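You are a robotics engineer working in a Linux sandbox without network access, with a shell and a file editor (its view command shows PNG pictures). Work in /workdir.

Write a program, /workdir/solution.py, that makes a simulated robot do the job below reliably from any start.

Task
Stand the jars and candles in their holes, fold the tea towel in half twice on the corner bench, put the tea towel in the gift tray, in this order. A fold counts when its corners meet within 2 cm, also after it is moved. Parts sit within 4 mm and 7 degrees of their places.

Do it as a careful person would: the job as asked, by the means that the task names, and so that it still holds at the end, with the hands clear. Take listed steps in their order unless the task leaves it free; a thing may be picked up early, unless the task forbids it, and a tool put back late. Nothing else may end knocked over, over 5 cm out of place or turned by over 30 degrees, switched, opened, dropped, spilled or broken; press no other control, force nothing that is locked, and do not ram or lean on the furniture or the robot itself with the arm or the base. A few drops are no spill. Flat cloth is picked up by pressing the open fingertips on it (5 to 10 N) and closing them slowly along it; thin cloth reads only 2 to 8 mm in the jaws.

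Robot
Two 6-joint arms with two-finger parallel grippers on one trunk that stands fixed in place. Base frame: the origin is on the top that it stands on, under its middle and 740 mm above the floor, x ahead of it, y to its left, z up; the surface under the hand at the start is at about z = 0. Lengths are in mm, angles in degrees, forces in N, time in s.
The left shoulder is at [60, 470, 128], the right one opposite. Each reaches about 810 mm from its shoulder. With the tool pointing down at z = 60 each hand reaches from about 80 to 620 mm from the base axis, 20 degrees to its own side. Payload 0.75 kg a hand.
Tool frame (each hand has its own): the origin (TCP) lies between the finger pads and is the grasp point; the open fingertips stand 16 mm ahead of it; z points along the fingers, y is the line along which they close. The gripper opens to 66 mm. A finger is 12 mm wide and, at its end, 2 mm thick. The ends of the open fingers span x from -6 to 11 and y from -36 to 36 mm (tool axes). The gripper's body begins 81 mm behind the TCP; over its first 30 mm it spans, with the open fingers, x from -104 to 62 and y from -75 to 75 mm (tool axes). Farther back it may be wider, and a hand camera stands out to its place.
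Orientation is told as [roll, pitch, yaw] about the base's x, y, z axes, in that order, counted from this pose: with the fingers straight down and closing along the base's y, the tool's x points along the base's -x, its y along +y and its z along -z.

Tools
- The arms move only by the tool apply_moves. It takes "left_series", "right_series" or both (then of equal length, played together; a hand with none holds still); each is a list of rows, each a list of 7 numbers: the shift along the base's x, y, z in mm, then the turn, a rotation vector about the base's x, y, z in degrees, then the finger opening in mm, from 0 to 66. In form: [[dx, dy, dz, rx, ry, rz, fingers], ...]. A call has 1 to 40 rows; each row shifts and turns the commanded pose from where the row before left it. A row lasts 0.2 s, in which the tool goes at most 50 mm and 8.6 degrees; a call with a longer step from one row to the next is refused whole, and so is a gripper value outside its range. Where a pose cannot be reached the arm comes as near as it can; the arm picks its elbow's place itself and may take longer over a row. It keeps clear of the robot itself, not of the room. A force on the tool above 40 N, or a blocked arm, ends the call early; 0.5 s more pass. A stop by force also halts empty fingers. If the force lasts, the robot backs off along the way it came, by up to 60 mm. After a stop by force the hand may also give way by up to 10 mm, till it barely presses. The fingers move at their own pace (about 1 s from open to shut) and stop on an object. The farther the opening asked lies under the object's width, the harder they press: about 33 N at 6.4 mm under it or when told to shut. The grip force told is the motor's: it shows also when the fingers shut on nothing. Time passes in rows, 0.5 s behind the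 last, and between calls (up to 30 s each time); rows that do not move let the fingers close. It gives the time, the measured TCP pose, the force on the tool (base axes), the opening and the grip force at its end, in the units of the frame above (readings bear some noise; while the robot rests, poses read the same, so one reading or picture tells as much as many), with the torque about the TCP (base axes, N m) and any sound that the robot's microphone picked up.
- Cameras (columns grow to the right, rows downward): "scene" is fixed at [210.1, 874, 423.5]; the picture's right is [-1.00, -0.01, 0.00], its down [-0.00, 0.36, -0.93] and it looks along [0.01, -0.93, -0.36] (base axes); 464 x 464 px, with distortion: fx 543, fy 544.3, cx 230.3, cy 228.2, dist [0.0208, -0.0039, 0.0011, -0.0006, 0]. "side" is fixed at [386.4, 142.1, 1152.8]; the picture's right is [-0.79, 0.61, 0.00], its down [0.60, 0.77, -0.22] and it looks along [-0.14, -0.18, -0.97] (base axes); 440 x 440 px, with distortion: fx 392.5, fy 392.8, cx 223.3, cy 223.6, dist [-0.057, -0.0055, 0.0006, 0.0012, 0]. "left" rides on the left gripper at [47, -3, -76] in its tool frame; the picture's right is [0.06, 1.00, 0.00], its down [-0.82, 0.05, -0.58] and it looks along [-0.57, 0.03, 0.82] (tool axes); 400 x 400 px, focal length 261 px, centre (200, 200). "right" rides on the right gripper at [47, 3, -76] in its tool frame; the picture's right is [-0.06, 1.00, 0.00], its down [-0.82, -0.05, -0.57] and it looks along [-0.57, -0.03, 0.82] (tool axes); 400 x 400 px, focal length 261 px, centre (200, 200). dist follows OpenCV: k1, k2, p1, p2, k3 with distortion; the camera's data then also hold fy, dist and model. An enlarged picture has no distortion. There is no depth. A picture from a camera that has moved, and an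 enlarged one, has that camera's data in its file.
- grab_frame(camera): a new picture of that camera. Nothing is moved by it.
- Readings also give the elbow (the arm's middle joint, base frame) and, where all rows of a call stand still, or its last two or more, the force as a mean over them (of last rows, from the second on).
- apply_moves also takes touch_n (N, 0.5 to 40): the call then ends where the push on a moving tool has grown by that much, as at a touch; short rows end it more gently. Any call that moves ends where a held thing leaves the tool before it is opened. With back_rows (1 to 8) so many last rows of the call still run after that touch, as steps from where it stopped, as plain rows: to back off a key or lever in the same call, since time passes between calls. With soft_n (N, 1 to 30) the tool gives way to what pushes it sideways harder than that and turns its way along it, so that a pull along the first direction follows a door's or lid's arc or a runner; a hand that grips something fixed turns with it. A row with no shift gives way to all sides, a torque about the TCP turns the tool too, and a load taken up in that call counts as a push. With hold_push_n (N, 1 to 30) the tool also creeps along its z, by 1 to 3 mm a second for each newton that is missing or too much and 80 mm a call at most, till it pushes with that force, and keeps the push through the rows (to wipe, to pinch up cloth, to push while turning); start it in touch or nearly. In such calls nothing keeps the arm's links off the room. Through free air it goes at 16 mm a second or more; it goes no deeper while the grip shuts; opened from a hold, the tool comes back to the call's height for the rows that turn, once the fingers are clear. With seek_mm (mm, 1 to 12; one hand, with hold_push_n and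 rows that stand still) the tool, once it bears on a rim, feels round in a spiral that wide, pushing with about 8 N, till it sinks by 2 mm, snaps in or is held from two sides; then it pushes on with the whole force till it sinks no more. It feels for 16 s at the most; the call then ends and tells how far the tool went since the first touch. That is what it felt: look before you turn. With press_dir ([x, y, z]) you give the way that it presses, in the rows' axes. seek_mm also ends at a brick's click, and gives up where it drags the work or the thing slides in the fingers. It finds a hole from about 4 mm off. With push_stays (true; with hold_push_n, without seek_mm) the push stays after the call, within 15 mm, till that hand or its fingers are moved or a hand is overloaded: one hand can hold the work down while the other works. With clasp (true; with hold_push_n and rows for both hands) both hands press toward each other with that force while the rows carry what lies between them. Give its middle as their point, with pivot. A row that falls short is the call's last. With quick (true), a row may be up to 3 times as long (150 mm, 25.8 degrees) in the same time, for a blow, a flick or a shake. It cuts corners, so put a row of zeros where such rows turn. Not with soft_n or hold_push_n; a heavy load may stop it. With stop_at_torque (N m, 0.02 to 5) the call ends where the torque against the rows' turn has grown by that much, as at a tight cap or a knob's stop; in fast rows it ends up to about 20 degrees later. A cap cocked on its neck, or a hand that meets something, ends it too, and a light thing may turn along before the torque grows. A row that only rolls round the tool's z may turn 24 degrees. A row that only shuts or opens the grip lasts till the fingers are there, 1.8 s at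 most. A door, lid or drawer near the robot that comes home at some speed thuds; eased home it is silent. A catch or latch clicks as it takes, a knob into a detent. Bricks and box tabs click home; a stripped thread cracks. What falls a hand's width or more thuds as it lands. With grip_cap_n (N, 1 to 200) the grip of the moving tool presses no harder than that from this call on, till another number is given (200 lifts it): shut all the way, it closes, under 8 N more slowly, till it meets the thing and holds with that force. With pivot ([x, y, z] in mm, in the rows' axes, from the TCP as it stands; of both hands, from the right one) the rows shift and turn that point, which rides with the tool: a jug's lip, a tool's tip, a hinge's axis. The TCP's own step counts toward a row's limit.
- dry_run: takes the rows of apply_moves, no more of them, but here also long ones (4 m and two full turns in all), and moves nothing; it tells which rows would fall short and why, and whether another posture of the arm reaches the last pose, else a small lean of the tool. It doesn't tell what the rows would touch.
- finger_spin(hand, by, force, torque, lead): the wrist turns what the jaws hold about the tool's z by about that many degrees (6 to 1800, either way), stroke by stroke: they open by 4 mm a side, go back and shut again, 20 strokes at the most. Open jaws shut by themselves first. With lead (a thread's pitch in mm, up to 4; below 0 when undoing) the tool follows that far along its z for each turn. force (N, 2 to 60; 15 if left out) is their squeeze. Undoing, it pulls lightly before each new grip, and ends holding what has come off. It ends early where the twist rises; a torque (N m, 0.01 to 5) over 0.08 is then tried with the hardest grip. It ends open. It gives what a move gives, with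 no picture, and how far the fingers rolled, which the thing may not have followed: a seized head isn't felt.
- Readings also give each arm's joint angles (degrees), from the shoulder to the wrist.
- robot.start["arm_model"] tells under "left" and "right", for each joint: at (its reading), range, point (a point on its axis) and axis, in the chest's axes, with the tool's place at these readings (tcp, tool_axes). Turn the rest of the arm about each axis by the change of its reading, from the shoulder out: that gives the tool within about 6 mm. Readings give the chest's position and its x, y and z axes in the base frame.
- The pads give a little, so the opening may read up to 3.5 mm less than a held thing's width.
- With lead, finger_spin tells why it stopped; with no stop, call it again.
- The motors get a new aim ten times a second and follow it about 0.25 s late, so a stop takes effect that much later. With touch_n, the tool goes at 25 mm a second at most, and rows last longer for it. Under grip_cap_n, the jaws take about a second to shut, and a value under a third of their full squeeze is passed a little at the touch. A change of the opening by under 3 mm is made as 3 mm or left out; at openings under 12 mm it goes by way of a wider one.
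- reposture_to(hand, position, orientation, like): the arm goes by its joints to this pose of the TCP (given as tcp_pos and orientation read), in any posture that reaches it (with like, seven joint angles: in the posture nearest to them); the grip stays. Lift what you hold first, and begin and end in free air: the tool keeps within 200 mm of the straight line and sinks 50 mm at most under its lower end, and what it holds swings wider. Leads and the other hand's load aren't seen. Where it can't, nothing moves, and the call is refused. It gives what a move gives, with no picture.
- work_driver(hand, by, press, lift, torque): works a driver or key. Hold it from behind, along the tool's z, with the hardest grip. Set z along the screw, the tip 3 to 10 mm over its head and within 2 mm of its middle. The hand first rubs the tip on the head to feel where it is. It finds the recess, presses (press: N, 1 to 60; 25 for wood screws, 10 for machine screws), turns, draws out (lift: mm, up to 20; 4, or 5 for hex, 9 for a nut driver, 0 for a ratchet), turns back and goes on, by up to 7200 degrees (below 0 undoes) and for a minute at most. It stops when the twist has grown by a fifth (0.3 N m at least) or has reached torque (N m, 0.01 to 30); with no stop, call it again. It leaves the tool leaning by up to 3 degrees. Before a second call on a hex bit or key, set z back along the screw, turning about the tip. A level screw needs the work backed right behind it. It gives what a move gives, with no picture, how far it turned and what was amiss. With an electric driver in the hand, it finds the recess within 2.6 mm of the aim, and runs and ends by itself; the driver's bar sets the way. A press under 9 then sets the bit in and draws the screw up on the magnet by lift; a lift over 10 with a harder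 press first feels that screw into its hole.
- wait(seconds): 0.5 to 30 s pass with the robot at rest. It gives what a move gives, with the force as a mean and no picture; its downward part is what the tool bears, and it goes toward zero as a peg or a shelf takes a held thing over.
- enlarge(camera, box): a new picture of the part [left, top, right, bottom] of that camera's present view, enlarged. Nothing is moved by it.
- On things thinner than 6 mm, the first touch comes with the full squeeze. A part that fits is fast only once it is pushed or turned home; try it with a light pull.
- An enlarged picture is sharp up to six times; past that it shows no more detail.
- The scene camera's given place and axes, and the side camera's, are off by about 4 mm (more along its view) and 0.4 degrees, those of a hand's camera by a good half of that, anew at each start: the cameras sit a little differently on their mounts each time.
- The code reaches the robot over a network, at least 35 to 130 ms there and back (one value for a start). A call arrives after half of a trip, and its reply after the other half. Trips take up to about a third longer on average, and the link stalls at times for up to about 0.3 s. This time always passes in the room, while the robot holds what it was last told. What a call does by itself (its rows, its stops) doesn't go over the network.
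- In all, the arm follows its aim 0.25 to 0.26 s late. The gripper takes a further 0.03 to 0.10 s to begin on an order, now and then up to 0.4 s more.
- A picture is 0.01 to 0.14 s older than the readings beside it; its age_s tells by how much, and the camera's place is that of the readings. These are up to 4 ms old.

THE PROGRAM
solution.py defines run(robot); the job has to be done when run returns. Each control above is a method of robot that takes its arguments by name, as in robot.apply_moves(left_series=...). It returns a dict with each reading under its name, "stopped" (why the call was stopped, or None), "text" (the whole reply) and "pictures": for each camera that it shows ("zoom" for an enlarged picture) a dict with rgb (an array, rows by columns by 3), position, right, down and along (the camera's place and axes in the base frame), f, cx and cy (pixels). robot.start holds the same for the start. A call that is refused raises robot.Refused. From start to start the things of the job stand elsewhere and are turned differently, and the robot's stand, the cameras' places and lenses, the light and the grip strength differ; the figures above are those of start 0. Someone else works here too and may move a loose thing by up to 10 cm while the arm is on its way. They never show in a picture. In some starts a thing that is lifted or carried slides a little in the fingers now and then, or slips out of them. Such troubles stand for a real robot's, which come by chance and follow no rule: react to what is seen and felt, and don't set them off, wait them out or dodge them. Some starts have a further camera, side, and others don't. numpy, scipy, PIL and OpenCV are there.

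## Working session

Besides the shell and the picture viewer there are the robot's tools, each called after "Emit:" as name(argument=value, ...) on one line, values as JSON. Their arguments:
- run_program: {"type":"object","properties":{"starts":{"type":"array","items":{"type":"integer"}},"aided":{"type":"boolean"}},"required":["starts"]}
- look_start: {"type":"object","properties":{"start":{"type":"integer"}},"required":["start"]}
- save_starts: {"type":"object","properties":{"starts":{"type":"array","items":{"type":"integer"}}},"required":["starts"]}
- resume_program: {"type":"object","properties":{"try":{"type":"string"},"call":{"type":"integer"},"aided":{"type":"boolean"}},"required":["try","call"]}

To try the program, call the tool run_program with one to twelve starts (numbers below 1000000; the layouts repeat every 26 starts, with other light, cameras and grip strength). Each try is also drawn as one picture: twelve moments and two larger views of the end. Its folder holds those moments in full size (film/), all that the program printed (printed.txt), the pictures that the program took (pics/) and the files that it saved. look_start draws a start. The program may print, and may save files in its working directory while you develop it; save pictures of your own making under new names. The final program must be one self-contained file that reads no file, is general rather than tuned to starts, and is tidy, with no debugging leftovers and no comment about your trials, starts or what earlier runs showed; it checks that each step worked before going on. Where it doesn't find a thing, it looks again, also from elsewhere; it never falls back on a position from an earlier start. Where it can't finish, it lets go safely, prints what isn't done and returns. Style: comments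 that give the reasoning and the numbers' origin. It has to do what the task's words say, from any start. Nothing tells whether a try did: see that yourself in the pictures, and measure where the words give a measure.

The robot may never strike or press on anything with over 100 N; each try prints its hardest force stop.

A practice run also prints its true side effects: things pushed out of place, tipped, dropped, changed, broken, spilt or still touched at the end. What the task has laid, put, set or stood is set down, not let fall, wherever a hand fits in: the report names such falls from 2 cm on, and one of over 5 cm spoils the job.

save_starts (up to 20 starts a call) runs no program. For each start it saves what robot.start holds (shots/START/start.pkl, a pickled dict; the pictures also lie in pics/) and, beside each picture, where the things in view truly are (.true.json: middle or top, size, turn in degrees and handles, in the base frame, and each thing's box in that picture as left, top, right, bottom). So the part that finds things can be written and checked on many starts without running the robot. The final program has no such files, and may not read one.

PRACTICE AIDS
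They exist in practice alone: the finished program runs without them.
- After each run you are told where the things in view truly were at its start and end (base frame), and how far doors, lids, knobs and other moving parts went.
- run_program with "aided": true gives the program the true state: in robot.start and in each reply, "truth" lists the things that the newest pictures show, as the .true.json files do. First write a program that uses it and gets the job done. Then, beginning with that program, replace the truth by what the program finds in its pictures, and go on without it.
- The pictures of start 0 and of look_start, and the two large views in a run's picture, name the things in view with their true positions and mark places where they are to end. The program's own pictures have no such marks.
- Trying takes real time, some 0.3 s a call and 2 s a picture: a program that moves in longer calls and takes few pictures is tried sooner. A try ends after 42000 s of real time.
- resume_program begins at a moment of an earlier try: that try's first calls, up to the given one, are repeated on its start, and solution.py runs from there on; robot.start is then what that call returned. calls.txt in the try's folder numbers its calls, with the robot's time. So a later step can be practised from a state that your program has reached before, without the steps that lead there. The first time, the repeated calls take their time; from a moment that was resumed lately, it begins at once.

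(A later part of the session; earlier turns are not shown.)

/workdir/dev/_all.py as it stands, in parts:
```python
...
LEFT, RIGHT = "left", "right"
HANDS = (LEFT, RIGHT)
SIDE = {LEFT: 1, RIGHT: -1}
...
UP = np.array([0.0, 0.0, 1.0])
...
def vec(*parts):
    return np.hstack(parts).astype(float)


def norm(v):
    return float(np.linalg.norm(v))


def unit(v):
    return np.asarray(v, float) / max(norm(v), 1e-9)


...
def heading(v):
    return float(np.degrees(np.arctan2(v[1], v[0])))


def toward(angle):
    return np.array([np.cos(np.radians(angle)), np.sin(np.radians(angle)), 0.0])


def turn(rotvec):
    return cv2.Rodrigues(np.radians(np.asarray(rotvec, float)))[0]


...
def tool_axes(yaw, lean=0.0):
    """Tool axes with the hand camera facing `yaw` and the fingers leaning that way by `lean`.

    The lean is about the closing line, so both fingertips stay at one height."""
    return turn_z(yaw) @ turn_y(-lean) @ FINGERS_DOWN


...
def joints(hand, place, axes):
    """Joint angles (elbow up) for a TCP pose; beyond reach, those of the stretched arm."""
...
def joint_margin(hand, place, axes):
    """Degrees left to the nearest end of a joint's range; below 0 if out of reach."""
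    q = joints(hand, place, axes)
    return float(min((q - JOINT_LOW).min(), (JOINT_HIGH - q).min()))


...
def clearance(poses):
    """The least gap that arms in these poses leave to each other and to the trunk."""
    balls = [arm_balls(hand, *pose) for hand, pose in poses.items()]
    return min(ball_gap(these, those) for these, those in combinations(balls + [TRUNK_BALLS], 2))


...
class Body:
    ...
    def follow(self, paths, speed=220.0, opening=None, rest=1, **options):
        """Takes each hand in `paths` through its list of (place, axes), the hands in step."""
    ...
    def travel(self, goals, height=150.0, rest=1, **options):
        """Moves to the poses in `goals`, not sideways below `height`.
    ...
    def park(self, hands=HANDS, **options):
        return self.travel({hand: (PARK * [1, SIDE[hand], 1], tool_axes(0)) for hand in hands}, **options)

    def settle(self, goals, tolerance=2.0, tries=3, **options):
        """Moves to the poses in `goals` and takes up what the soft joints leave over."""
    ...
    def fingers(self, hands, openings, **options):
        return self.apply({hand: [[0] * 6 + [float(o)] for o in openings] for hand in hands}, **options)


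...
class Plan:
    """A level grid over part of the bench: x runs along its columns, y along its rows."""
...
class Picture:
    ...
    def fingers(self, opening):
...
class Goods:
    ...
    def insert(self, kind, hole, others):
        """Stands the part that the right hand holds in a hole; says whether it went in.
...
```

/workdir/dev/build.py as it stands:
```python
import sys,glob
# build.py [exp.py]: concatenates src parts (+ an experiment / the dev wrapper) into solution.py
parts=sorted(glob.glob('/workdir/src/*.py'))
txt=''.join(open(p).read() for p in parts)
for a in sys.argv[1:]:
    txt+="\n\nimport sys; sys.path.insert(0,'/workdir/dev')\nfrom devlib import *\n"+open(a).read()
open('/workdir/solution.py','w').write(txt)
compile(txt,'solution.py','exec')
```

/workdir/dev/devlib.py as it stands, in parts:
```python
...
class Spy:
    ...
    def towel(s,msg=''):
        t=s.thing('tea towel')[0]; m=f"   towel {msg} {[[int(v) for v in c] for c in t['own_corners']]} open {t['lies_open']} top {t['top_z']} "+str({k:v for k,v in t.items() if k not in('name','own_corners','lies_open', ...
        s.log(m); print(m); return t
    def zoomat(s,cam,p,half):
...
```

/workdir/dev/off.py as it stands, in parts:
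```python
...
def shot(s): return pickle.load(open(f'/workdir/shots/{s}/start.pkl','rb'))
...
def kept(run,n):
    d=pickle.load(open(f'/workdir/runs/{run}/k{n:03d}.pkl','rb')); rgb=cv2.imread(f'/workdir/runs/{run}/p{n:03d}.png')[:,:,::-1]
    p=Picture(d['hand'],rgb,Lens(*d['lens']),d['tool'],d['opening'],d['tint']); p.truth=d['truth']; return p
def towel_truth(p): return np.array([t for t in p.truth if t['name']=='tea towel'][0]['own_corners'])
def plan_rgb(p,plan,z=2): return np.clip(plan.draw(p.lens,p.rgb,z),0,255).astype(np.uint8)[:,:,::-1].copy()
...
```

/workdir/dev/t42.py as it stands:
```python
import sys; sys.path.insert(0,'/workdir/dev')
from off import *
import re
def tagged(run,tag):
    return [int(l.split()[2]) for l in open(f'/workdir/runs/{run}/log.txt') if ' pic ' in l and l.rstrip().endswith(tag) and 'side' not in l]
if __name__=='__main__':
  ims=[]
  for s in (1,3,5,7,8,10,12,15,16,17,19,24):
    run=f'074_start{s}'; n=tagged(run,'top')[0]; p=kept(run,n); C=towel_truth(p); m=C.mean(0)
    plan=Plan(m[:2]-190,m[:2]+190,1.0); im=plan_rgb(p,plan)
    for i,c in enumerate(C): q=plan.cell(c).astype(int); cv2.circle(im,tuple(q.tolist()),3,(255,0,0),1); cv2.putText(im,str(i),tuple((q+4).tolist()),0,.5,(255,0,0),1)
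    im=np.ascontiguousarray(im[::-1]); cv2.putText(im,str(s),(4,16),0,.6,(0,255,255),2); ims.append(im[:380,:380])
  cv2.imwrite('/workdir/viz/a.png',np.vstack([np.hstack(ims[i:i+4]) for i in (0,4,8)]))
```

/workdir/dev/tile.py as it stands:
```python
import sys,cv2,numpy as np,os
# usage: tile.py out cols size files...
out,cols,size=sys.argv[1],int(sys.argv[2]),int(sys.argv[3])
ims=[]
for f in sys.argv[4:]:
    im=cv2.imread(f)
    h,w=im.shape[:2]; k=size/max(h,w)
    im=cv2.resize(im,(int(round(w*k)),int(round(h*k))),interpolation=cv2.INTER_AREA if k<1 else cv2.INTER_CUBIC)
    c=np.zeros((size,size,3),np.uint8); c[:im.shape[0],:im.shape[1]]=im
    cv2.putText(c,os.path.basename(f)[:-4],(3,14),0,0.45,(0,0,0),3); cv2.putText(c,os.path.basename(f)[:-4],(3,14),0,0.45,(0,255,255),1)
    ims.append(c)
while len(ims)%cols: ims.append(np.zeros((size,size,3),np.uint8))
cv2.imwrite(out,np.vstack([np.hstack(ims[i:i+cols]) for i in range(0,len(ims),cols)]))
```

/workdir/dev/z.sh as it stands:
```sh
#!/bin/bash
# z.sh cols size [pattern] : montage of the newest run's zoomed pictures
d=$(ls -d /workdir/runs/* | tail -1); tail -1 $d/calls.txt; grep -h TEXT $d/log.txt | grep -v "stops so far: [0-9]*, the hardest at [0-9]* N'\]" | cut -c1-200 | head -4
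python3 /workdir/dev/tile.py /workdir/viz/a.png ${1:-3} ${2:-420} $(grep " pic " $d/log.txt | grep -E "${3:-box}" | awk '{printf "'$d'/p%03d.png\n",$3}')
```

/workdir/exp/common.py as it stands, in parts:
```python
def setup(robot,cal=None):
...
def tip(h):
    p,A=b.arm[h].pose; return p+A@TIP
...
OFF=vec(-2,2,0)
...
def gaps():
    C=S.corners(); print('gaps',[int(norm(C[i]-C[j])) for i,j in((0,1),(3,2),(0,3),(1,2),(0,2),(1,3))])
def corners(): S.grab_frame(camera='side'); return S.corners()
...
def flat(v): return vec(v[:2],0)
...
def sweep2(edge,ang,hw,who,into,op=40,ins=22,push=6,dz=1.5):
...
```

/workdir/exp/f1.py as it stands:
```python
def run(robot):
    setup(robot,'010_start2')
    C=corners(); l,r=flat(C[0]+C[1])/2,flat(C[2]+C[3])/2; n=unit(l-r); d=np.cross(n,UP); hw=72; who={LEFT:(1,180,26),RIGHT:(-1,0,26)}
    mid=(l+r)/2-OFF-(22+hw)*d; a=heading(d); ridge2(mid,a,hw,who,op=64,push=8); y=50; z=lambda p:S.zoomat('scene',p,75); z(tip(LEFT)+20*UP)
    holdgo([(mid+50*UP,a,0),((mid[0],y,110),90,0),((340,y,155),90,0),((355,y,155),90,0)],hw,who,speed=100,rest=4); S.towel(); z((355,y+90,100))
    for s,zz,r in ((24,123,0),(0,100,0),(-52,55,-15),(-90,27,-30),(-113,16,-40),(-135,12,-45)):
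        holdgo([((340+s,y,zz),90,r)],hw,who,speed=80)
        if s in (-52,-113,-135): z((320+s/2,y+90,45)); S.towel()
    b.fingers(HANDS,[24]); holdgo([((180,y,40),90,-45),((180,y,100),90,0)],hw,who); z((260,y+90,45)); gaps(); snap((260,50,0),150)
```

View /workdir/viz/a.png

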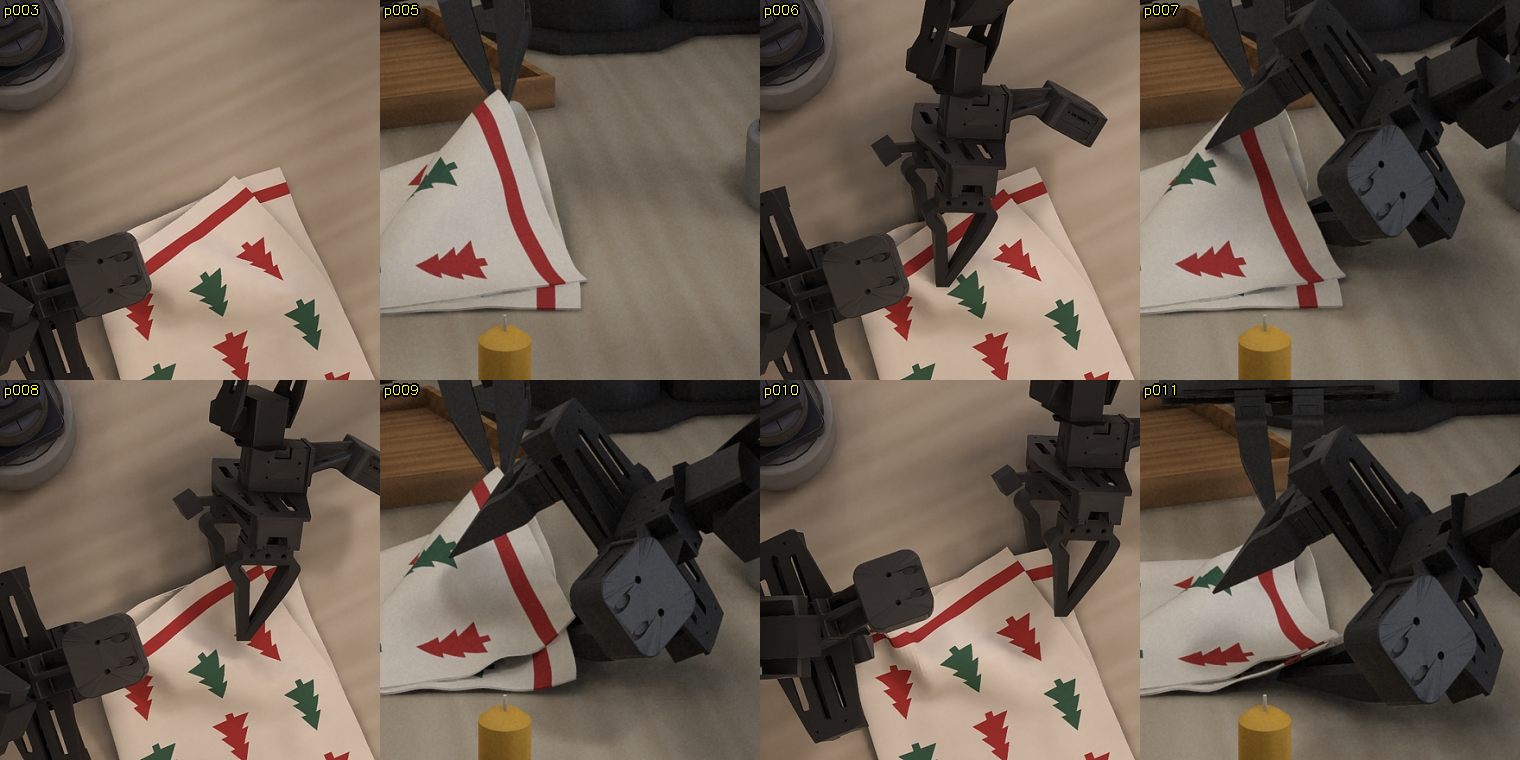

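```bash
cd /workdir && cat > /tmp/k1.py <<'E'
import sys; sys.path.insert(0,'/workdir/dev')
from off import *
print([ (j['range']) for j in shot(0)['arm_model']['left']['joints']] if 'joints' in shot(0)['arm_model']['left'] else shot(0)['arm_model']['left'])
n=vec(1,0,0); d=vec(0,1,0)
def A_(h,th,psi,elev,flip):
    z=toward(-SIDE[h]*psi); y=UP*flip; A=turn(th*d)@np.c_[np.cross(y,z),y,z]
    z=A[:,2]; e=np.degrees(np.arcsin(-z[2]))
    if e<elev: A=turn((elev-e)*unit(np.cross(UP,z)))@A
    return A
for xn in (170,):
 for yK in (-110,-40,30):
  for h,psi,flip in ((RIGHT,50,1),(RIGHT,50,-1),(LEFT,25,1),(LEFT,25,-1)):
    print(xn,yK,h,psi,flip,'mount y %.1f'%-A_(h,90,psi,45,flip)[1,0])
    s=''
    for th in (0,45,90,135,180):
        A=A_(h,th,psi,48 if h==RIGHT else 40,flip); p=vec(xn+135-110*np.cos(np.radians(th)),yK+(25 if h==RIGHT else 170),8+95*np.sin(np.radians(th)))-16*A[:,2]
        s+=str(joints(h,p,A).astype(int))+' '
    print('   ',s)
E
python3 /tmp/k1.py
```

```text
{'at': [53.06, 22.52, 0.0, 61.1, -0.06, 97.17, 52.98], 'range': [[-175.0, 175.0], [-104.0, 70.0], [0.0, 0.0], [2.0, 178.0], [-175.0, 175.0], [-105.0, 126.0], [-175.0, 175.0]], 'point': [[60.0, 470.0, -48.0], [60.0, 470.0, 0.0], [60.0, 470.0, 0.0], [162.1, 334.2, 254.3], [281.6, 175.3, 276.6], [341.3, 95.9, 287.7], [340.5, 97.1, 182.9]], 'axis': [[0.0, 0.0, -1.0], [0.7993, 0.601, 0.0], [0.0, 0.0, 0.0], [0.7993, 0.601, 0.0], [-0.5973, 0.7943, -0.1111], [0.7992, 0.6011, 0.0011], [0.0074, -0.0117, 0.9999]], 'slides': [False, False, False, False, False, False, False], 'tcp': [339.9, 98.2, 87.9], 'tool_axes': [[-1.0, 0.0004, 0.0066], [0.0005, 0.9999, 0.0117], [-0.0066, 0.0117, -0.9999]]}
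170 -110 right 50 1 mount y -0.7
    [  81    9  136  -97   20 -147] [ 70  -2 132 -42  10 177] [ 44   5 116  51  37  98] [ 33  29  84  45  70 127] [ 31  44  70  42  76 156] 
170 -110 right 50 -1 mount y 0.7
    [ 81   9 136 -97  20  32] [ 70  -2 132 -42  10  -2] [ 44   5 116  51  37 -81] [ 33  29  84  45  70 -52] [ 31  44  70  42  76 -23] 
170 -110 left 25 1 mount y -0.9
    [ 92  20 122 -78  46  40] [ 84   7 124 -76  38  44] [ 52  12  99  19  50 -47] [ 34  49  52  45  98 -46] [ 33  76  11  46 114 -19] 
170 -110 left 25 -1 mount y 0.9
    [  92   20  122  -78   46 -139] [  84    7  124  -76   38 -135] [ 52  12  99  19  50 132] [ 34  49  52  45  98 133] [ 33  76  11  46 114 160] 
170 -40 right 50 1 mount y -0.7
    [  83   18  120  -79   21 -165] [ 74   8 118 -39  15 177] [ 51  13 104  45  35 110] [ 39  37  70  44  70 136] [ 37  53  52  42  79 166] 
170 -40 right 50 -1 mount y 0.7
    [ 83  18 120 -79  21  14] [ 74   8 118 -39  15  -2] [ 51  13 104  45  35 -69] [ 39  37  70  44  70 -43] [ 37  53  52  42  79 -13] 
170 -40 left 25 1 mount y -0.9
    [ 93  12 138 -84  45  50] [ 83  -3 139 -81  36  49] [ 45   3 111  23  49 -57] [ 28  40  68  42  97 -56] [ 28  58  49  39 104 -37] 
170 -40 left 25 -1 mount y 0.9
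    [  93   12  138  -84   45 -129] [  83   -3  139  -81   36 -130] [ 45   3 111  23  49 122] [ 28  40  68  42  97 123] [ 28  58  49  39 104 142] 
170 30 right 50 1 mount y -0.7
    [ 84  27 103 -62  24 177] [ 76  19 102 -33  21 172] [ 57  23  88  37  36 122] [ 45  49  48  42  74 148] [  42   74   11   41   90 -175] 
170 30 right 50 -1 mount y 0.7
    [ 84  27 103 -62  24  -2] [ 76  19 102 -33  21  -7] [ 57  23  88  37  36 -57] [ 45  49  48  42  74 -31] [42 74 11 41 90  4] 
170 30 left 25 1 mount y -0.9
    [ 94   4 152 -89  45  59] [ 80 -15 152 -83  34  50] [ 36  -4 121  25  51 -68] [ 21  35  79  39  97 -64] [ 21  50  63  34 102 -47] 
170 30 left 25 -1 mount y 0.9
    [  94    4  152  -89   45 -120] [  80  -15  152  -83   34 -129] [ 36  -4 121  25  51 111] [ 21  35  79  39  97 115] [ 21  50  63  34 102 132] 
```

```bash
cd /workdir && cat >> exp/common.py <<'E'
def rail(h,p,d,roll,lean,op=0,flip=False):
    # fingertip (the lower one if op) at p; d: along the fold line, to the left; roll<0: fingers point toward the far side
    A=turn(roll*d)@tool_axes(heading(d)+(180 if (h==LEFT)!=flip else 0),-lean if flip else lean); lo=-np.sign(A[2,1]) if op else 0
    out=(vec(p)-A@vec(3.7,lo*(op/2+1),16),A)
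    if joint_margin(h,*out)<-4: print('reach',h[0],p,joints(h,*out))
    return out
E
cat > exp/i1.py <<'E'
def run(robot):
    setup(robot,'010_start2')
    C=corners(); near,far=flat(C[0]),flat(C[3]); n=unit(far-near); d=np.cross(UP,n); c=near-OFF; K=c-195*d
    z=lambda p=c-90*d:(S.zoomat('side',p+30*UP,150),S.zoomat('scene',p+30*UP,110))
    b.park([LEFT],opening=60)
    sweep2(K+OFF+9*d,heading(d),0,{RIGHT:(-1,0,15)},n); S.towel()
    PR=rail(RIGHT,K+17*d+22*n+38*UP,d,0,25); b.follow({RIGHT:[PR]},speed=80); z(); S.towel()
    Lp=lambda s,i,zz,op=50,r=-55:rail(LEFT,K+s*d+i*n+zz*UP,d,r,20,op,True)
    print('clear',clearance({LEFT:Lp(50,30,3),RIGHT:PR}))
    b.travel({LEFT:Lp(100,-25,50)},opening=50,height=100); b.follow({LEFT:[Lp(50,-15,14)]}); b.settle({LEFT:Lp(50,-15,2.5)},speed=60)
    b.follow({LEFT:[Lp(50,30,2.5)]},speed=60); z()
    b.follow({RIGHT:[rail(RIGHT,K+9*d+20*n+20*UP,d,-10,20)],LEFT:[Lp(110,30,3)]},speed=60); S.towel()
    b.follow({LEFT:[Lp(165,28,3)]},speed=60); z(); S.towel()
    for op,r in ((40,-53),(30,-50),(20,-47),(12,-45),(0.01,-45)): b.follow({LEFT:[Lp(165,28,5,op,r)]},opening=round(op),rest=0)
    b.fingers([LEFT],[0,0]); print(L.opening,tip(LEFT)); z(); S.towel()
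E
python3 dev/build.py exp/common.py exp/i1.py
```

```text
(no output)
```

Emit:
resume_program(try="056_start2", call=197, aided=true)

```text
start 2: the program ran to its end; ended at 307 s after 31 calls; force stops 0; side effects: tea towel is still touched; picture: runs/081_start2/film.png
truly, at the start (base frame, mm): gift tray middle [317.0, -305.0, 12.0], turned -74.0 degrees; jam jar middle [256.0, 394.0, 33.0], turned -90.0 degrees; jam jar middle [330.0, 394.0, 33.0], turned -90.0 degrees; jam jar middle [404.0, 394.0, 33.0], turned -90.0 degrees; beeswax candle middle [256.0, 326.0, 41.0], turned -90.0 degrees; beeswax candle middle [352.0, 326.0, 41.0], turned -94.0 degrees; beeswax candle middle [404.0, 326.0, 41.0], turned -90.0 degrees; tea towel middle [339.0, 25.0, 21.0], its own corners [[338.0, 142.0, 2.0], [279.0, 7.0, 2.0], [370.0, -80.0, 1.0], [404.0, 107.0, 1.0]], 23% lying open; corner bench top [300.0, 28.0, 0.0], turned -90.0 degrees; gift tray top [262.0, -320.0, 6.0], turned -74.0 degrees; plywood goods board middle [330.0, 362.0, 5.0], turned -90.0 degrees
truly, at the end (base frame, mm): gift tray middle [317.0, -305.0, 12.0], turned -74.0 degrees; jam jar middle [256.0, 394.0, 33.0], turned -90.0 degrees; jam jar middle [330.0, 394.0, 33.0], turned -90.0 degrees; jam jar middle [404.0, 394.0, 33.0], turned -90.0 degrees; beeswax candle middle [256.0, 326.0, 41.0], turned -90.0 degrees; beeswax candle middle [352.0, 326.0, 41.0], turned -94.0 degrees; beeswax candle middle [404.0, 326.0, 41.0], turned -90.0 degrees; tea towel middle [312.0, 47.0, 5.0], its own corners [[196.0, 155.0, 37.0], [202.0, 155.0, 28.0], [455.0, 112.0, 3.0], [452.0, 121.0, 1.0]], 47% lying open; corner bench top [300.0, 28.0, 0.0], turned -90.0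 degrees; gift tray top [262.0, -320.0, 6.0], turned -74.0 degrees; plywood goods board middle [330.0, 362.0, 5.0], turned -90.0 degrees
sweep [(6.5, array([177.4, -25.7,   5. ]))] None
   towel  [[187, 161, 3], [191, 155, 1], [455, 113, 3], [452, 121, 1]] open 0.48 top 22.0 
   towel  [[186, 159, 3], [191, 154, 1], [455, 113, 3], [452, 121, 1]] open 0.47 top 42.0 
clear 6.151329739110025
   towel  [[186, 157, 5], [191, 153, 1], [455, 112, 3], [452, 121, 1]] open 0.47 top 28.0 
   towel  [[194, 161, 24], [201, 160, 18], [455, 112, 3], [452, 121, 1]] open 0.48 top 27.0 
2.3 [215.  123.   10.2]
   towel  [[196, 155, 37], [202, 155, 28], [455, 112, 3], [452, 121, 1]] open 0.47 top 39.0
```

```bash
cd /workdir && dev/z.sh 4 380
```

```text
228 306.5 s enlarge
```

View /workdir/viz/a.png

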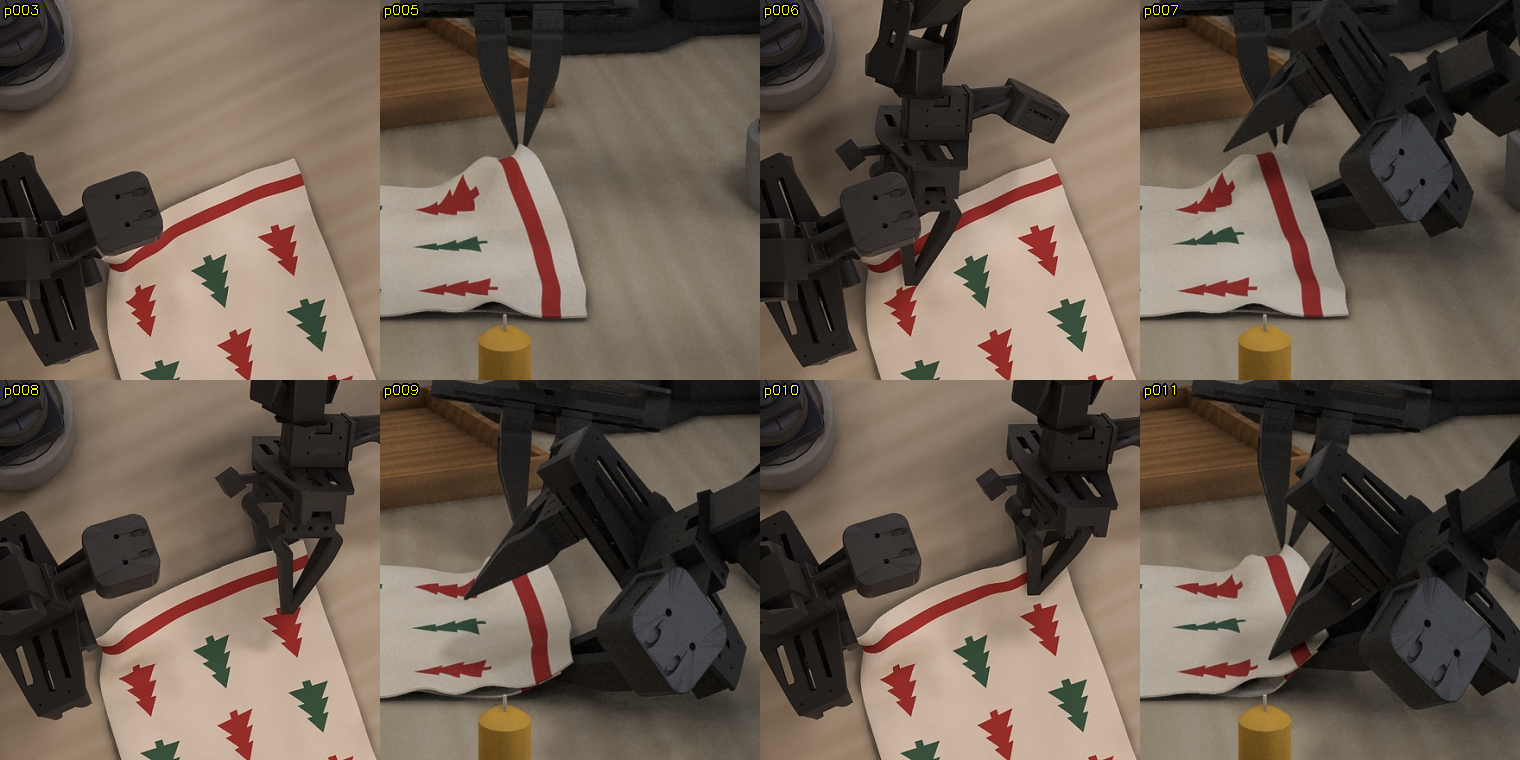

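```bash
cd /workdir && cat > exp/i2.py <<'E'
def run(robot):
    setup(robot,'010_start2')
    near,far=vec(187,161,0),vec(455,113,0); n=unit(far-near); d=np.cross(UP,n); c=near-OFF; K=c-195*d; W=norm(far-near)
    z=lambda p=c-60*d+170*n:(S.zoomat('side',p+30*UP,170),S.zoomat('scene',p+30*UP,130))
    def P(th,zz=None,short=4,more=0,op=0):
        out={}
        for h,s,ins,r0,r1,lean in ((LEFT,165,28,-45,45,20),(RIGHT,9,20,-10,35,20+15*th/180)):
            r=W/2-ins; t=np.radians(th); roll=np.interp(th,(0,90,180),(r0,0,r1))
            out[h]=rail(h,K+s*d+(W/2-r*np.cos(t)-short*th/180+more)*n+(zz or 10+.8*r*np.sin(t))*UP,d,roll,lean,op,h==LEFT)
        return out
    go=lambda Ps,**k:b.follow({h:[p[h] for p in Ps] for h in HANDS},**k)
    go([P(t) for t in (20,40,60,75,90)],speed=100); z(); S.towel()
    go([P(t) for t in (105,120,135,150)],speed=100); z(); S.towel()
    go([P(165),P(180,11)],speed=60); z(); S.towel()
    go([P(180,11,op=20)],opening=20); S.towel()
    go([P(180,12,more=40,op=20),P(180,70,more=45,op=20)],speed=50); z(); S.towel(); gaps()
E
python3 dev/build.py exp/common.py exp/i2.py
```

```text
(no output)
```

Emit:
resume_program(try="081_start2", call=228, aided=true)

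```text
start 2: the program ran to its end; ended at 313 s after 15 calls; force stops 0; side effects: tea towel is still touched; picture: runs/082_start2/film.png
truly, at the start (base frame, mm): gift tray middle [317.0, -305.0, 12.0], turned -74.0 degrees; jam jar middle [256.0, 394.0, 33.0], turned -90.0 degrees; jam jar middle [330.0, 394.0, 33.0], turned -90.0 degrees; jam jar middle [404.0, 394.0, 33.0], turned -90.0 degrees; beeswax candle middle [256.0, 326.0, 41.0], turned -90.0 degrees; beeswax candle middle [352.0, 326.0, 41.0], turned -94.0 degrees; beeswax candle middle [404.0, 326.0, 41.0], turned -90.0 degrees; tea towel middle [339.0, 25.0, 21.0], its own corners [[338.0, 142.0, 2.0], [279.0, 7.0, 2.0], [370.0, -80.0, 1.0], [404.0, 107.0, 1.0]], 23% lying open; corner bench top [300.0, 28.0, 0.0], turned -90.0 degrees; gift tray top [262.0, -320.0, 6.0], turned -74.0 degrees; plywood goods board middle [330.0, 362.0, 5.0], turned -90.0 degrees
truly, at the end (base frame, mm): gift tray middle [317.0, -305.0, 12.0], turned -74.0 degrees; jam jar middle [256.0, 394.0, 33.0], turned -90.0 degrees; jam jar middle [330.0, 394.0, 33.0], turned -90.0 degrees; jam jar middle [404.0, 394.0, 33.0], turned -90.0 degrees; beeswax candle middle [256.0, 326.0, 41.0], turned -90.0 degrees; beeswax candle middle [352.0, 326.0, 41.0], turned -94.0 degrees; beeswax candle middle [404.0, 326.0, 41.0], turned -90.0 degrees; tea towel middle [308.0, 51.0, 3.0], its own corners [[220.0, 115.0, 41.0], [189.0, 165.0, 1.0], [455.0, 112.0, 4.0], [452.0, 121.0, 1.0]], 49% lying open; corner bench top [300.0, 28.0, 0.0], turned -90.0 degrees; gift tray top [262.0, -320.0, 6.0], turned -74.0 degrees; plywood goods board middle [330.0, 362.0, 5.0], turned -90.0 degrees
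   towel  [[220, 158, 78], [220, 157, 68], [455, 112, 4], [452, 121, 1]] open 0.43 top 78.0 
   towel  [[220, 158, 78], [219, 157, 67], [455, 112, 4], [452, 121, 1]] open 0.42 top 78.0 
reach l [420.2  87.1  11. ] [ 32.8  76.3  11.3  41.6 120.6 133.7]
   towel  [[221, 157, 79], [220, 156, 68], [455, 112, 4], [452, 121, 1]] open 0.41 top 79.0 
reach l [420.2  87.1  11. ] [ 33.1  74.3  13.8  41.5 120.  133.6]
   towel  [[218, 116, 40], [189, 165, 1], [455, 112, 4], [452, 121, 1]] open 0.49 top 40.0 
reach l [459.6  80.1  12. ] [ 31.7  75.6  11.3  41.4 121.8 133.3]
reach l [464.5  79.2  70. ] [ 31.6  70.6  11.3  43.7 125.6 137.2]
   towel  [[220, 115, 41], [189, 165, 1], [455, 112, 4], [452, 121, 1]] open 0.49 top 41.0 
gaps [71, 9, 235, 271, 237, 266]
```

```bash
cd /workdir && dev/z.sh 4 380
```

```text
243 313.4 s enlarge
   TEXT ['left hand out of reach, approached as far as the arm can: row 3 (row 3: joint 6 at its end (1 is at the shoulder); short by 4.0 mm and 1.0 degrees)']
   TEXT ['left hand out of reach, approached as far as the arm can: row 1 (row 1: joint 6 at its end (1 is at the shoulder); short by 17.0 mm and 5.0 degrees)']
   TEXT ['left hand out of reach, approached as far as the arm can: row 1 (row 1: joint 6 at its end (1 is at the shoulder); short by 11.0 mm and 3.0 degrees)']
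   TEXT ['left hand out of reach, approached as far as the arm can: row 1 (row 1: joint 6 at its end (1 is at the shoulder); short by 20.0 mm and 7.0 degrees)']
```

View /workdir/viz/a.png

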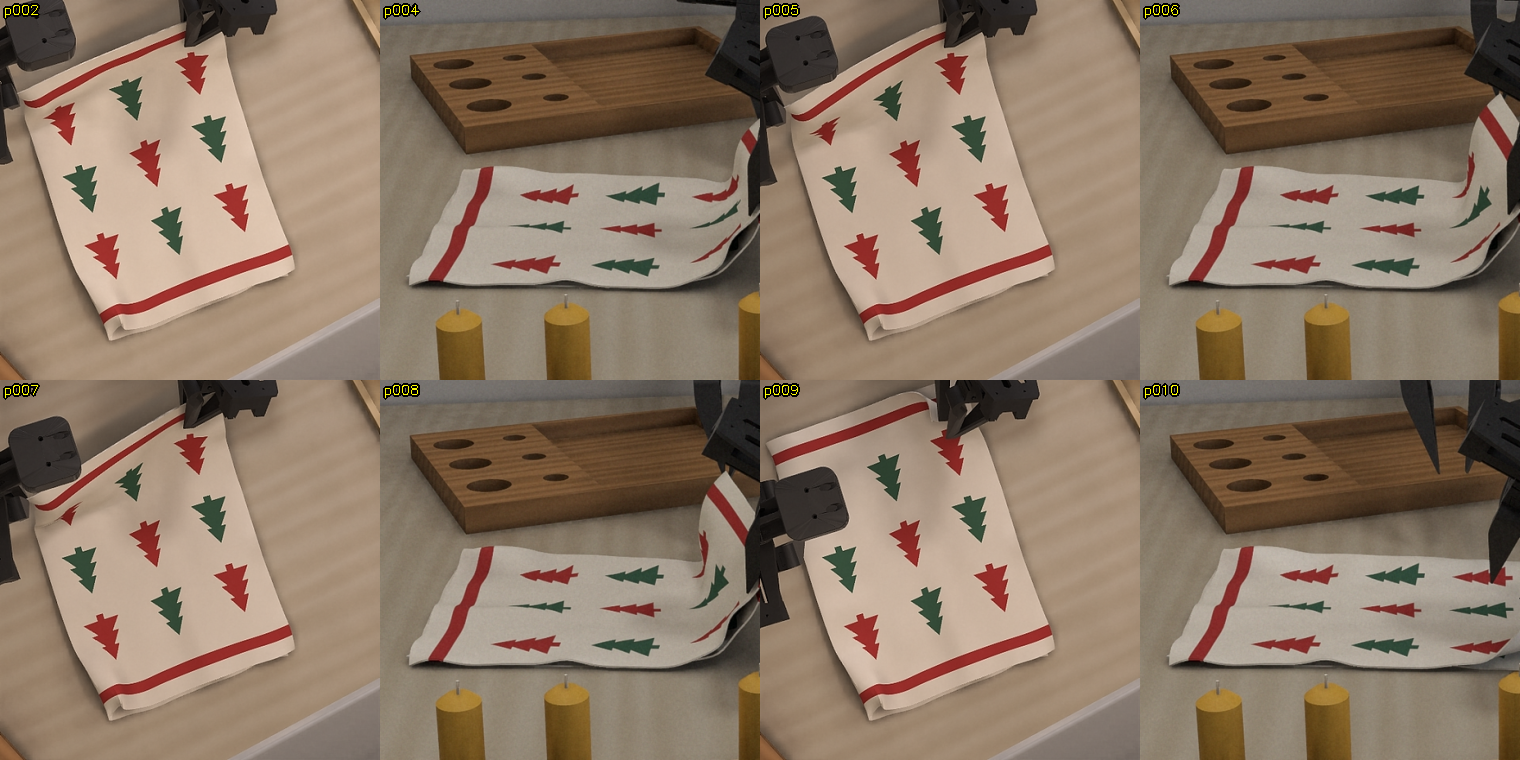

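```bash
cd /workdir && cat > exp/i2.py <<'E'
def run(robot):
    setup(robot,'010_start2')
    C=corners(); near,far=flat(C[0]),flat(C[3]); n=unit(far-near); d=np.cross(UP,n); c=near-OFF; K=c-195*d; W=norm(far-near)
    z=lambda p=c-60*d+170*n:(S.zoomat('side',p+30*UP,170),S.zoomat('scene',p+30*UP,130))
    b.park([LEFT],opening=60)
    sweep2(K+OFF+9*d,heading(d),0,{RIGHT:(-1,0,15)},n)
    PR=rail(RIGHT,K+17*d+26*n+38*UP,d,15,30); b.follow({RIGHT:[PR]},speed=80)
    Lp=lambda s,i,zz,op=50,r=-55:rail(LEFT,K+s*d+i*n+zz*UP,d,r,25,op)
    print('clear',clearance({LEFT:Lp(52,30,3),RIGHT:PR}))
    b.travel({LEFT:Lp(100,-25,50)},opening=50,height=100); b.follow({LEFT:[Lp(52,-15,14)]}); b.settle({LEFT:Lp(52,-15,3)},speed=60)
    b.follow({LEFT:[Lp(52,30,3)]},speed=60)
    b.follow({RIGHT:[rail(RIGHT,K+9*d+20*n+20*UP,d,-10,25)],LEFT:[Lp(110,30,3)]},speed=60,rest=0)
    b.follow({LEFT:[Lp(165,28,3)]},speed=60)
    for op,r in ((40,-53),(30,-50),(20,-47),(12,-45),(0.01,-45)): b.follow({LEFT:[Lp(165,28,5,op,r)]},opening=round(op),rest=0)
    b.fingers([LEFT],[0,0]); print(L.opening,tip(LEFT)); S.towel()
    def P(th,zz=None,short=4,more=0,op=0):
        out={}
        for h,s,ins,r0,r1,lean in ((LEFT,165,28,-45,32,25+5*th/180),(RIGHT,9,20,-10,32,25+10*th/180)):
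            r=W/2-ins; t=np.radians(th); roll=np.interp(th,(0,90,180),(r0,0,r1))
            out[h]=rail(h,K+s*d+(W/2-r*np.cos(t)-short*th/180+more)*n+(zz or 10+.8*r*np.sin(t))*UP,d,roll,lean,op)
        if clearance(out)<10: print('clear',th,clearance(out))
        return out
    go=lambda Ps,**k:b.follow({h:[p[h] for p in Ps] for h in HANDS},**k)
    go([P(t) for t in (20,40,60,75,90)],speed=100); z(); S.towel()
    go([P(t) for t in (105,120,135,150)],speed=100); z(); S.towel()
    go([P(165),P(180,11)],speed=60); z(); S.towel()
    go([P(180,11,op=20)],opening=20); S.towel()
    go([P(180,12,more=35,op=20),P(180,70,more=40,op=20)],speed=50); z(); S.towel(); gaps()
E
python3 dev/build.py exp/common.py exp/i2.py
```

```text
(no output)
```

Emit:
resume_program(try="056_start2", call=197, aided=true)

```text
start 2: the program ran to its end; ended at 314 s after 38 calls; force stops 0; side effects: none; picture: runs/083_start2/film.png
truly, at the start (base frame, mm): gift tray middle [317.0, -305.0, 12.0], turned -74.0 degrees; jam jar middle [256.0, 394.0, 33.0], turned -90.0 degrees; jam jar middle [330.0, 394.0, 33.0], turned -90.0 degrees; jam jar middle [404.0, 394.0, 33.0], turned -90.0 degrees; beeswax candle middle [256.0, 326.0, 41.0], turned -90.0 degrees; beeswax candle middle [352.0, 326.0, 41.0], turned -94.0 degrees; beeswax candle middle [404.0, 326.0, 41.0], turned -90.0 degrees; tea towel middle [339.0, 25.0, 21.0], its own corners [[338.0, 142.0, 2.0], [279.0, 7.0, 2.0], [370.0, -80.0, 1.0], [404.0, 107.0, 1.0]], 23% lying open; corner bench top [300.0, 28.0, 0.0], turned -90.0 degrees; gift tray top [262.0, -320.0, 6.0], turned -74.0 degrees; plywood goods board middle [330.0, 362.0, 5.0], turned -90.0 degrees
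truly, at the end (base frame, mm): gift tray middle [317.0, -305.0, 12.0], turned -74.0 degrees; jam jar middle [256.0, 394.0, 33.0], turned -90.0 degrees; jam jar middle [330.0, 394.0, 33.0], turned -90.0 degrees; jam jar middle [404.0, 394.0, 33.0], turned -90.0 degrees; beeswax candle middle [256.0, 326.0, 41.0], turned -90.0 degrees; beeswax candle middle [352.0, 326.0, 41.0], turned -94.0 degrees; beeswax candle middle [404.0, 326.0, 41.0], turned -90.0 degrees; tea towel middle [389.0, 36.0, 5.0], its own corners [[476.0, 119.0, 1.0], [462.0, 123.0, 7.0], [454.0, 112.0, 1.0], [454.0, 122.0, 1.0]], 26% lying open; corner bench top [300.0, 28.0, 0.0], turned -90.0 degrees; gift tray top [262.0, -320.0, 6.0], turned -74.0 degrees; plywood goods board middle [330.0, 362.0, 5.0], turned -90.0 degrees
sweep [(6.5, array([175.2, -24.6,   4.7]))] None
clear 5.886519901672457
reach l [212.3 125.2   3. ] [  85.2   10.8  145.2 -117.    44.7   81.3]
reach l [212.3 125.2   5. ] [  84.8   10.1  145.1 -116.3   42.4   81. ]
reach l [212.3 125.2   5. ] [  83.8    9.4  144.8 -115.7   38.9   80.7]
reach l [212.3 125.2   5. ] [  82.9    8.7  144.6 -114.9   35.4   80.2]
reach l [212.3 125.2   5. ] [  82.3    8.3  144.4 -114.2   33.2   79.9]
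reach l [212.3 125.2   5. ] [  83.3    9.2  144.7 -114.6   34.1   81.5]
2.3 [216.1 124.   10.1]
   towel  [[198, 157, 37], [203, 156, 27], [455, 112, 3], [452, 120, 1]] open 0.47 top 39.0 
   towel  [[323, 142, 128], [318, 142, 119], [455, 112, 3], [452, 120, 1]] open 0.29 top 129.0 
   towel  [[430, 127, 86], [420, 128, 81], [455, 111, 3], [453, 120, 1]] open 0.23 top 87.0 
   towel  [[446, 124, 44], [440, 124, 39], [455, 111, 4], [454, 120, 1]] open 0.23 top 44.0 
   towel  [[450, 117, 51], [443, 118, 45], [454, 112, 3], [453, 121, 1]] open 0.25 top 51.0 
   towel  [[476, 119, 1], [462, 123, 7], [454, 112, 1], [454, 122, 1]] open 0.26 top 23.0 
gaps [15, 10, 22, 14, 23, 10]
```

```bash
cd /workdir && dev/z.sh 4 380
```

```text
235 313.6 s enlarge
   TEXT ["left hand out of reach, approached as far as the arm can: row 2 (row 2: the arm would meet the robot's body; short by 17.0 mm and 0.0 degrees)"]
   TEXT ["left hand out of reach, approached as far as the arm can: row 1 (row 1: the arm would meet the robot's body; short by 11.0 mm and 0.0 degrees)"]
   TEXT ["left hand out of reach, approached as far as the arm can: row 1 (row 1: the arm would meet the robot's body; short by 11.0 mm and 0.0 degrees)"]
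   TEXT ["left hand out of reach, approached as far as the arm can: row 1 (row 1: the arm would meet the robot's body; short by 11.0 mm and 0.0 degrees)"]
```

View /workdir/viz/a.png

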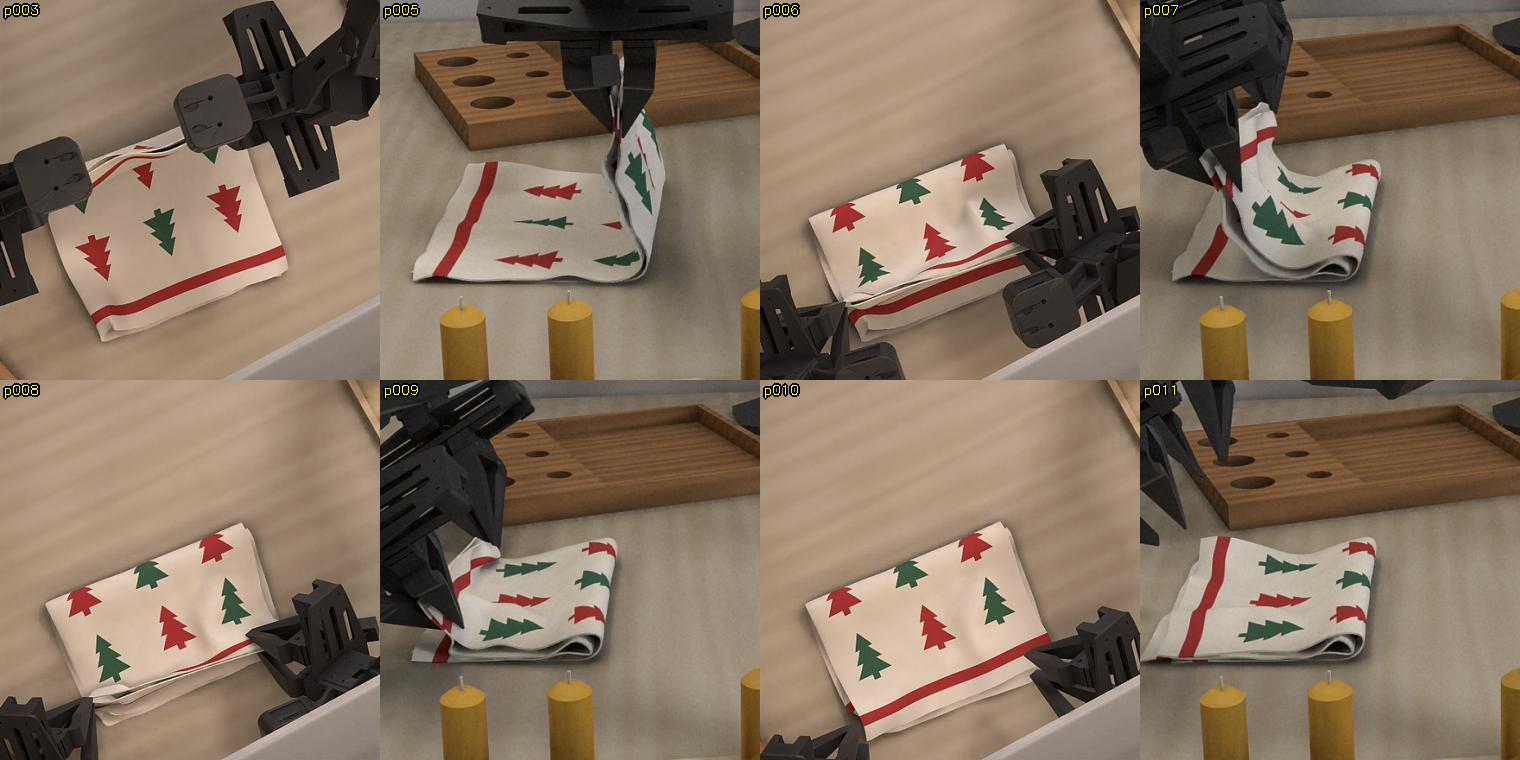

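```bash
cd /workdir
python3 dev/t42.py
```

```text
(no output)
```

View /workdir/viz/a.png

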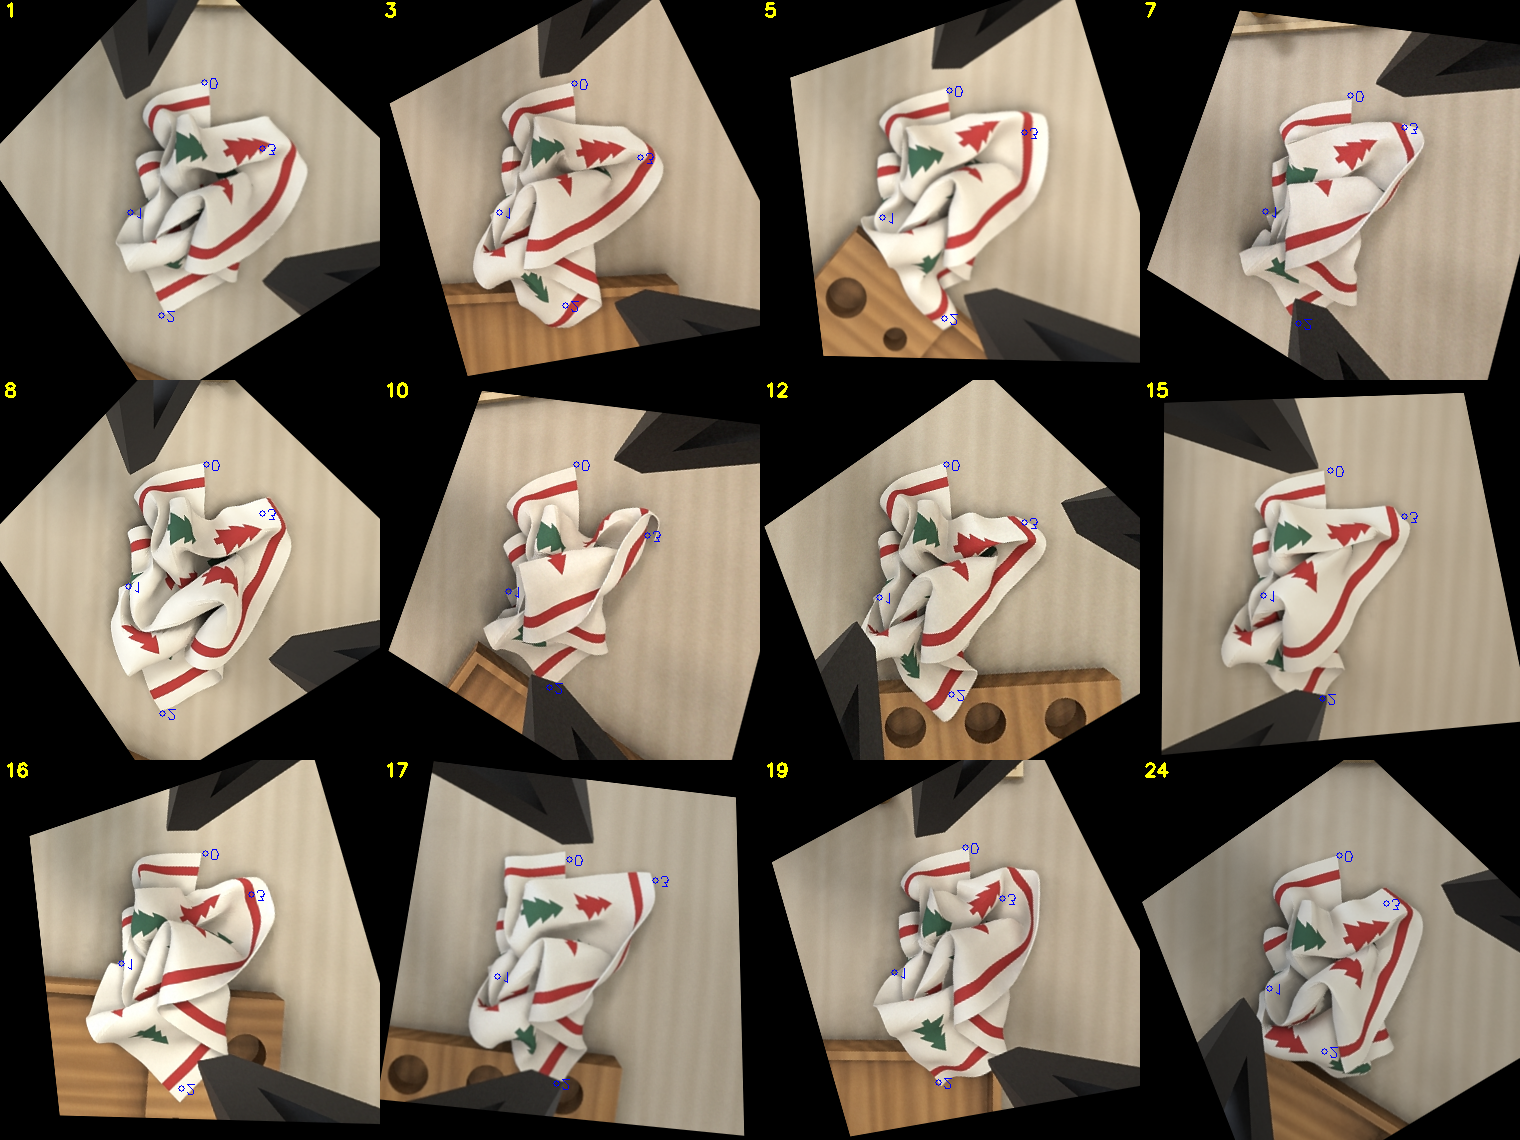

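```bash
cd /workdir && cat runs/078_start2/printed.txt | head; grep " pic " runs/078_start2/log.txt; cat > /tmp/v.py <<'E'
import sys; sys.path.insert(0,'/workdir/dev')
from t42 import *
ims=[]
for n in tagged('078_start2','both'):
    p=kept('078_start2',n); print(towel_truth(p)); plan=Plan((100,-180),(600,260),.7); ims.append(plan_rgb(p,plan)[::-1])
cv2.imwrite('/workdir/viz/a.png',np.hstack(ims))
E
python3 /tmp/v.py; grep -n "def run" -A12 exp/f1.py | cut -c1-260 | head -5; ls runs/046_start2 | head -30 | tr '\n' ' '
```

```text
   towel  [[445, 188, 1], [189, 177, 1], [193, -100, 1], [463, -67, 3]] open 0.73 top 22.0 
#1 pic 1 {'camera': 'side'} 
#3 pic 2 {'camera': 'left'} both
#4 pic 3 {'camera': 'right'} both
#5 pic 4 {'camera': 'left', 'box': [126, 103, 269, 246]} zoom
#6 pic 5 {'camera': 'right', 'box': [127, 103, 271, 247]} zoom
#9 pic 6 {'camera': 'left', 'box': [114, 45, 277, 208]} close
[[ 445.  188.    1.]
 [ 189.  177.    1.]
 [ 193. -100.    1.]
 [ 463.  -67.    3.]]
[[ 445.  188.    1.]
 [ 189.  177.    1.]
 [ 193. -100.    1.]
 [ 463.  -67.    3.]]
1:def run(robot):
2-    setup(robot,'010_start2')
3-    C=corners(); l,r=flat(C[0]+C[1])/2,flat(C[2]+C[3])/2; n=unit(l-r); d=np.cross(n,UP); hw=72; who={LEFT:(1,180,26),RIGHT:(-1,0,26)}
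4-    mid=(l+r)/2-OFF-(22+hw)*d; a=heading(d); ridge2(mid,a,hw,who,op=64,push=8); y=50; z=lambda p:S.zoomat('scene',p,75); z(tip(LEFT)+20*UP)
5-    holdgo([(mid+50*UP,a,0),((mid[0],y,110),90,0),((340,y,155),90,0),((355,y,155),90,0)],hw,who,speed=100,rest=4); S.towel(); z((355,y+90,100))
cal.pkl calls.txt film film.png log.txt moves.pkl p001.pkl p001.png p002.pkl p002.png p003.pkl p003.png p004.pkl p004.png p005.pkl p005.png p006.pkl p006.png pics printed.txt solution.py 
```

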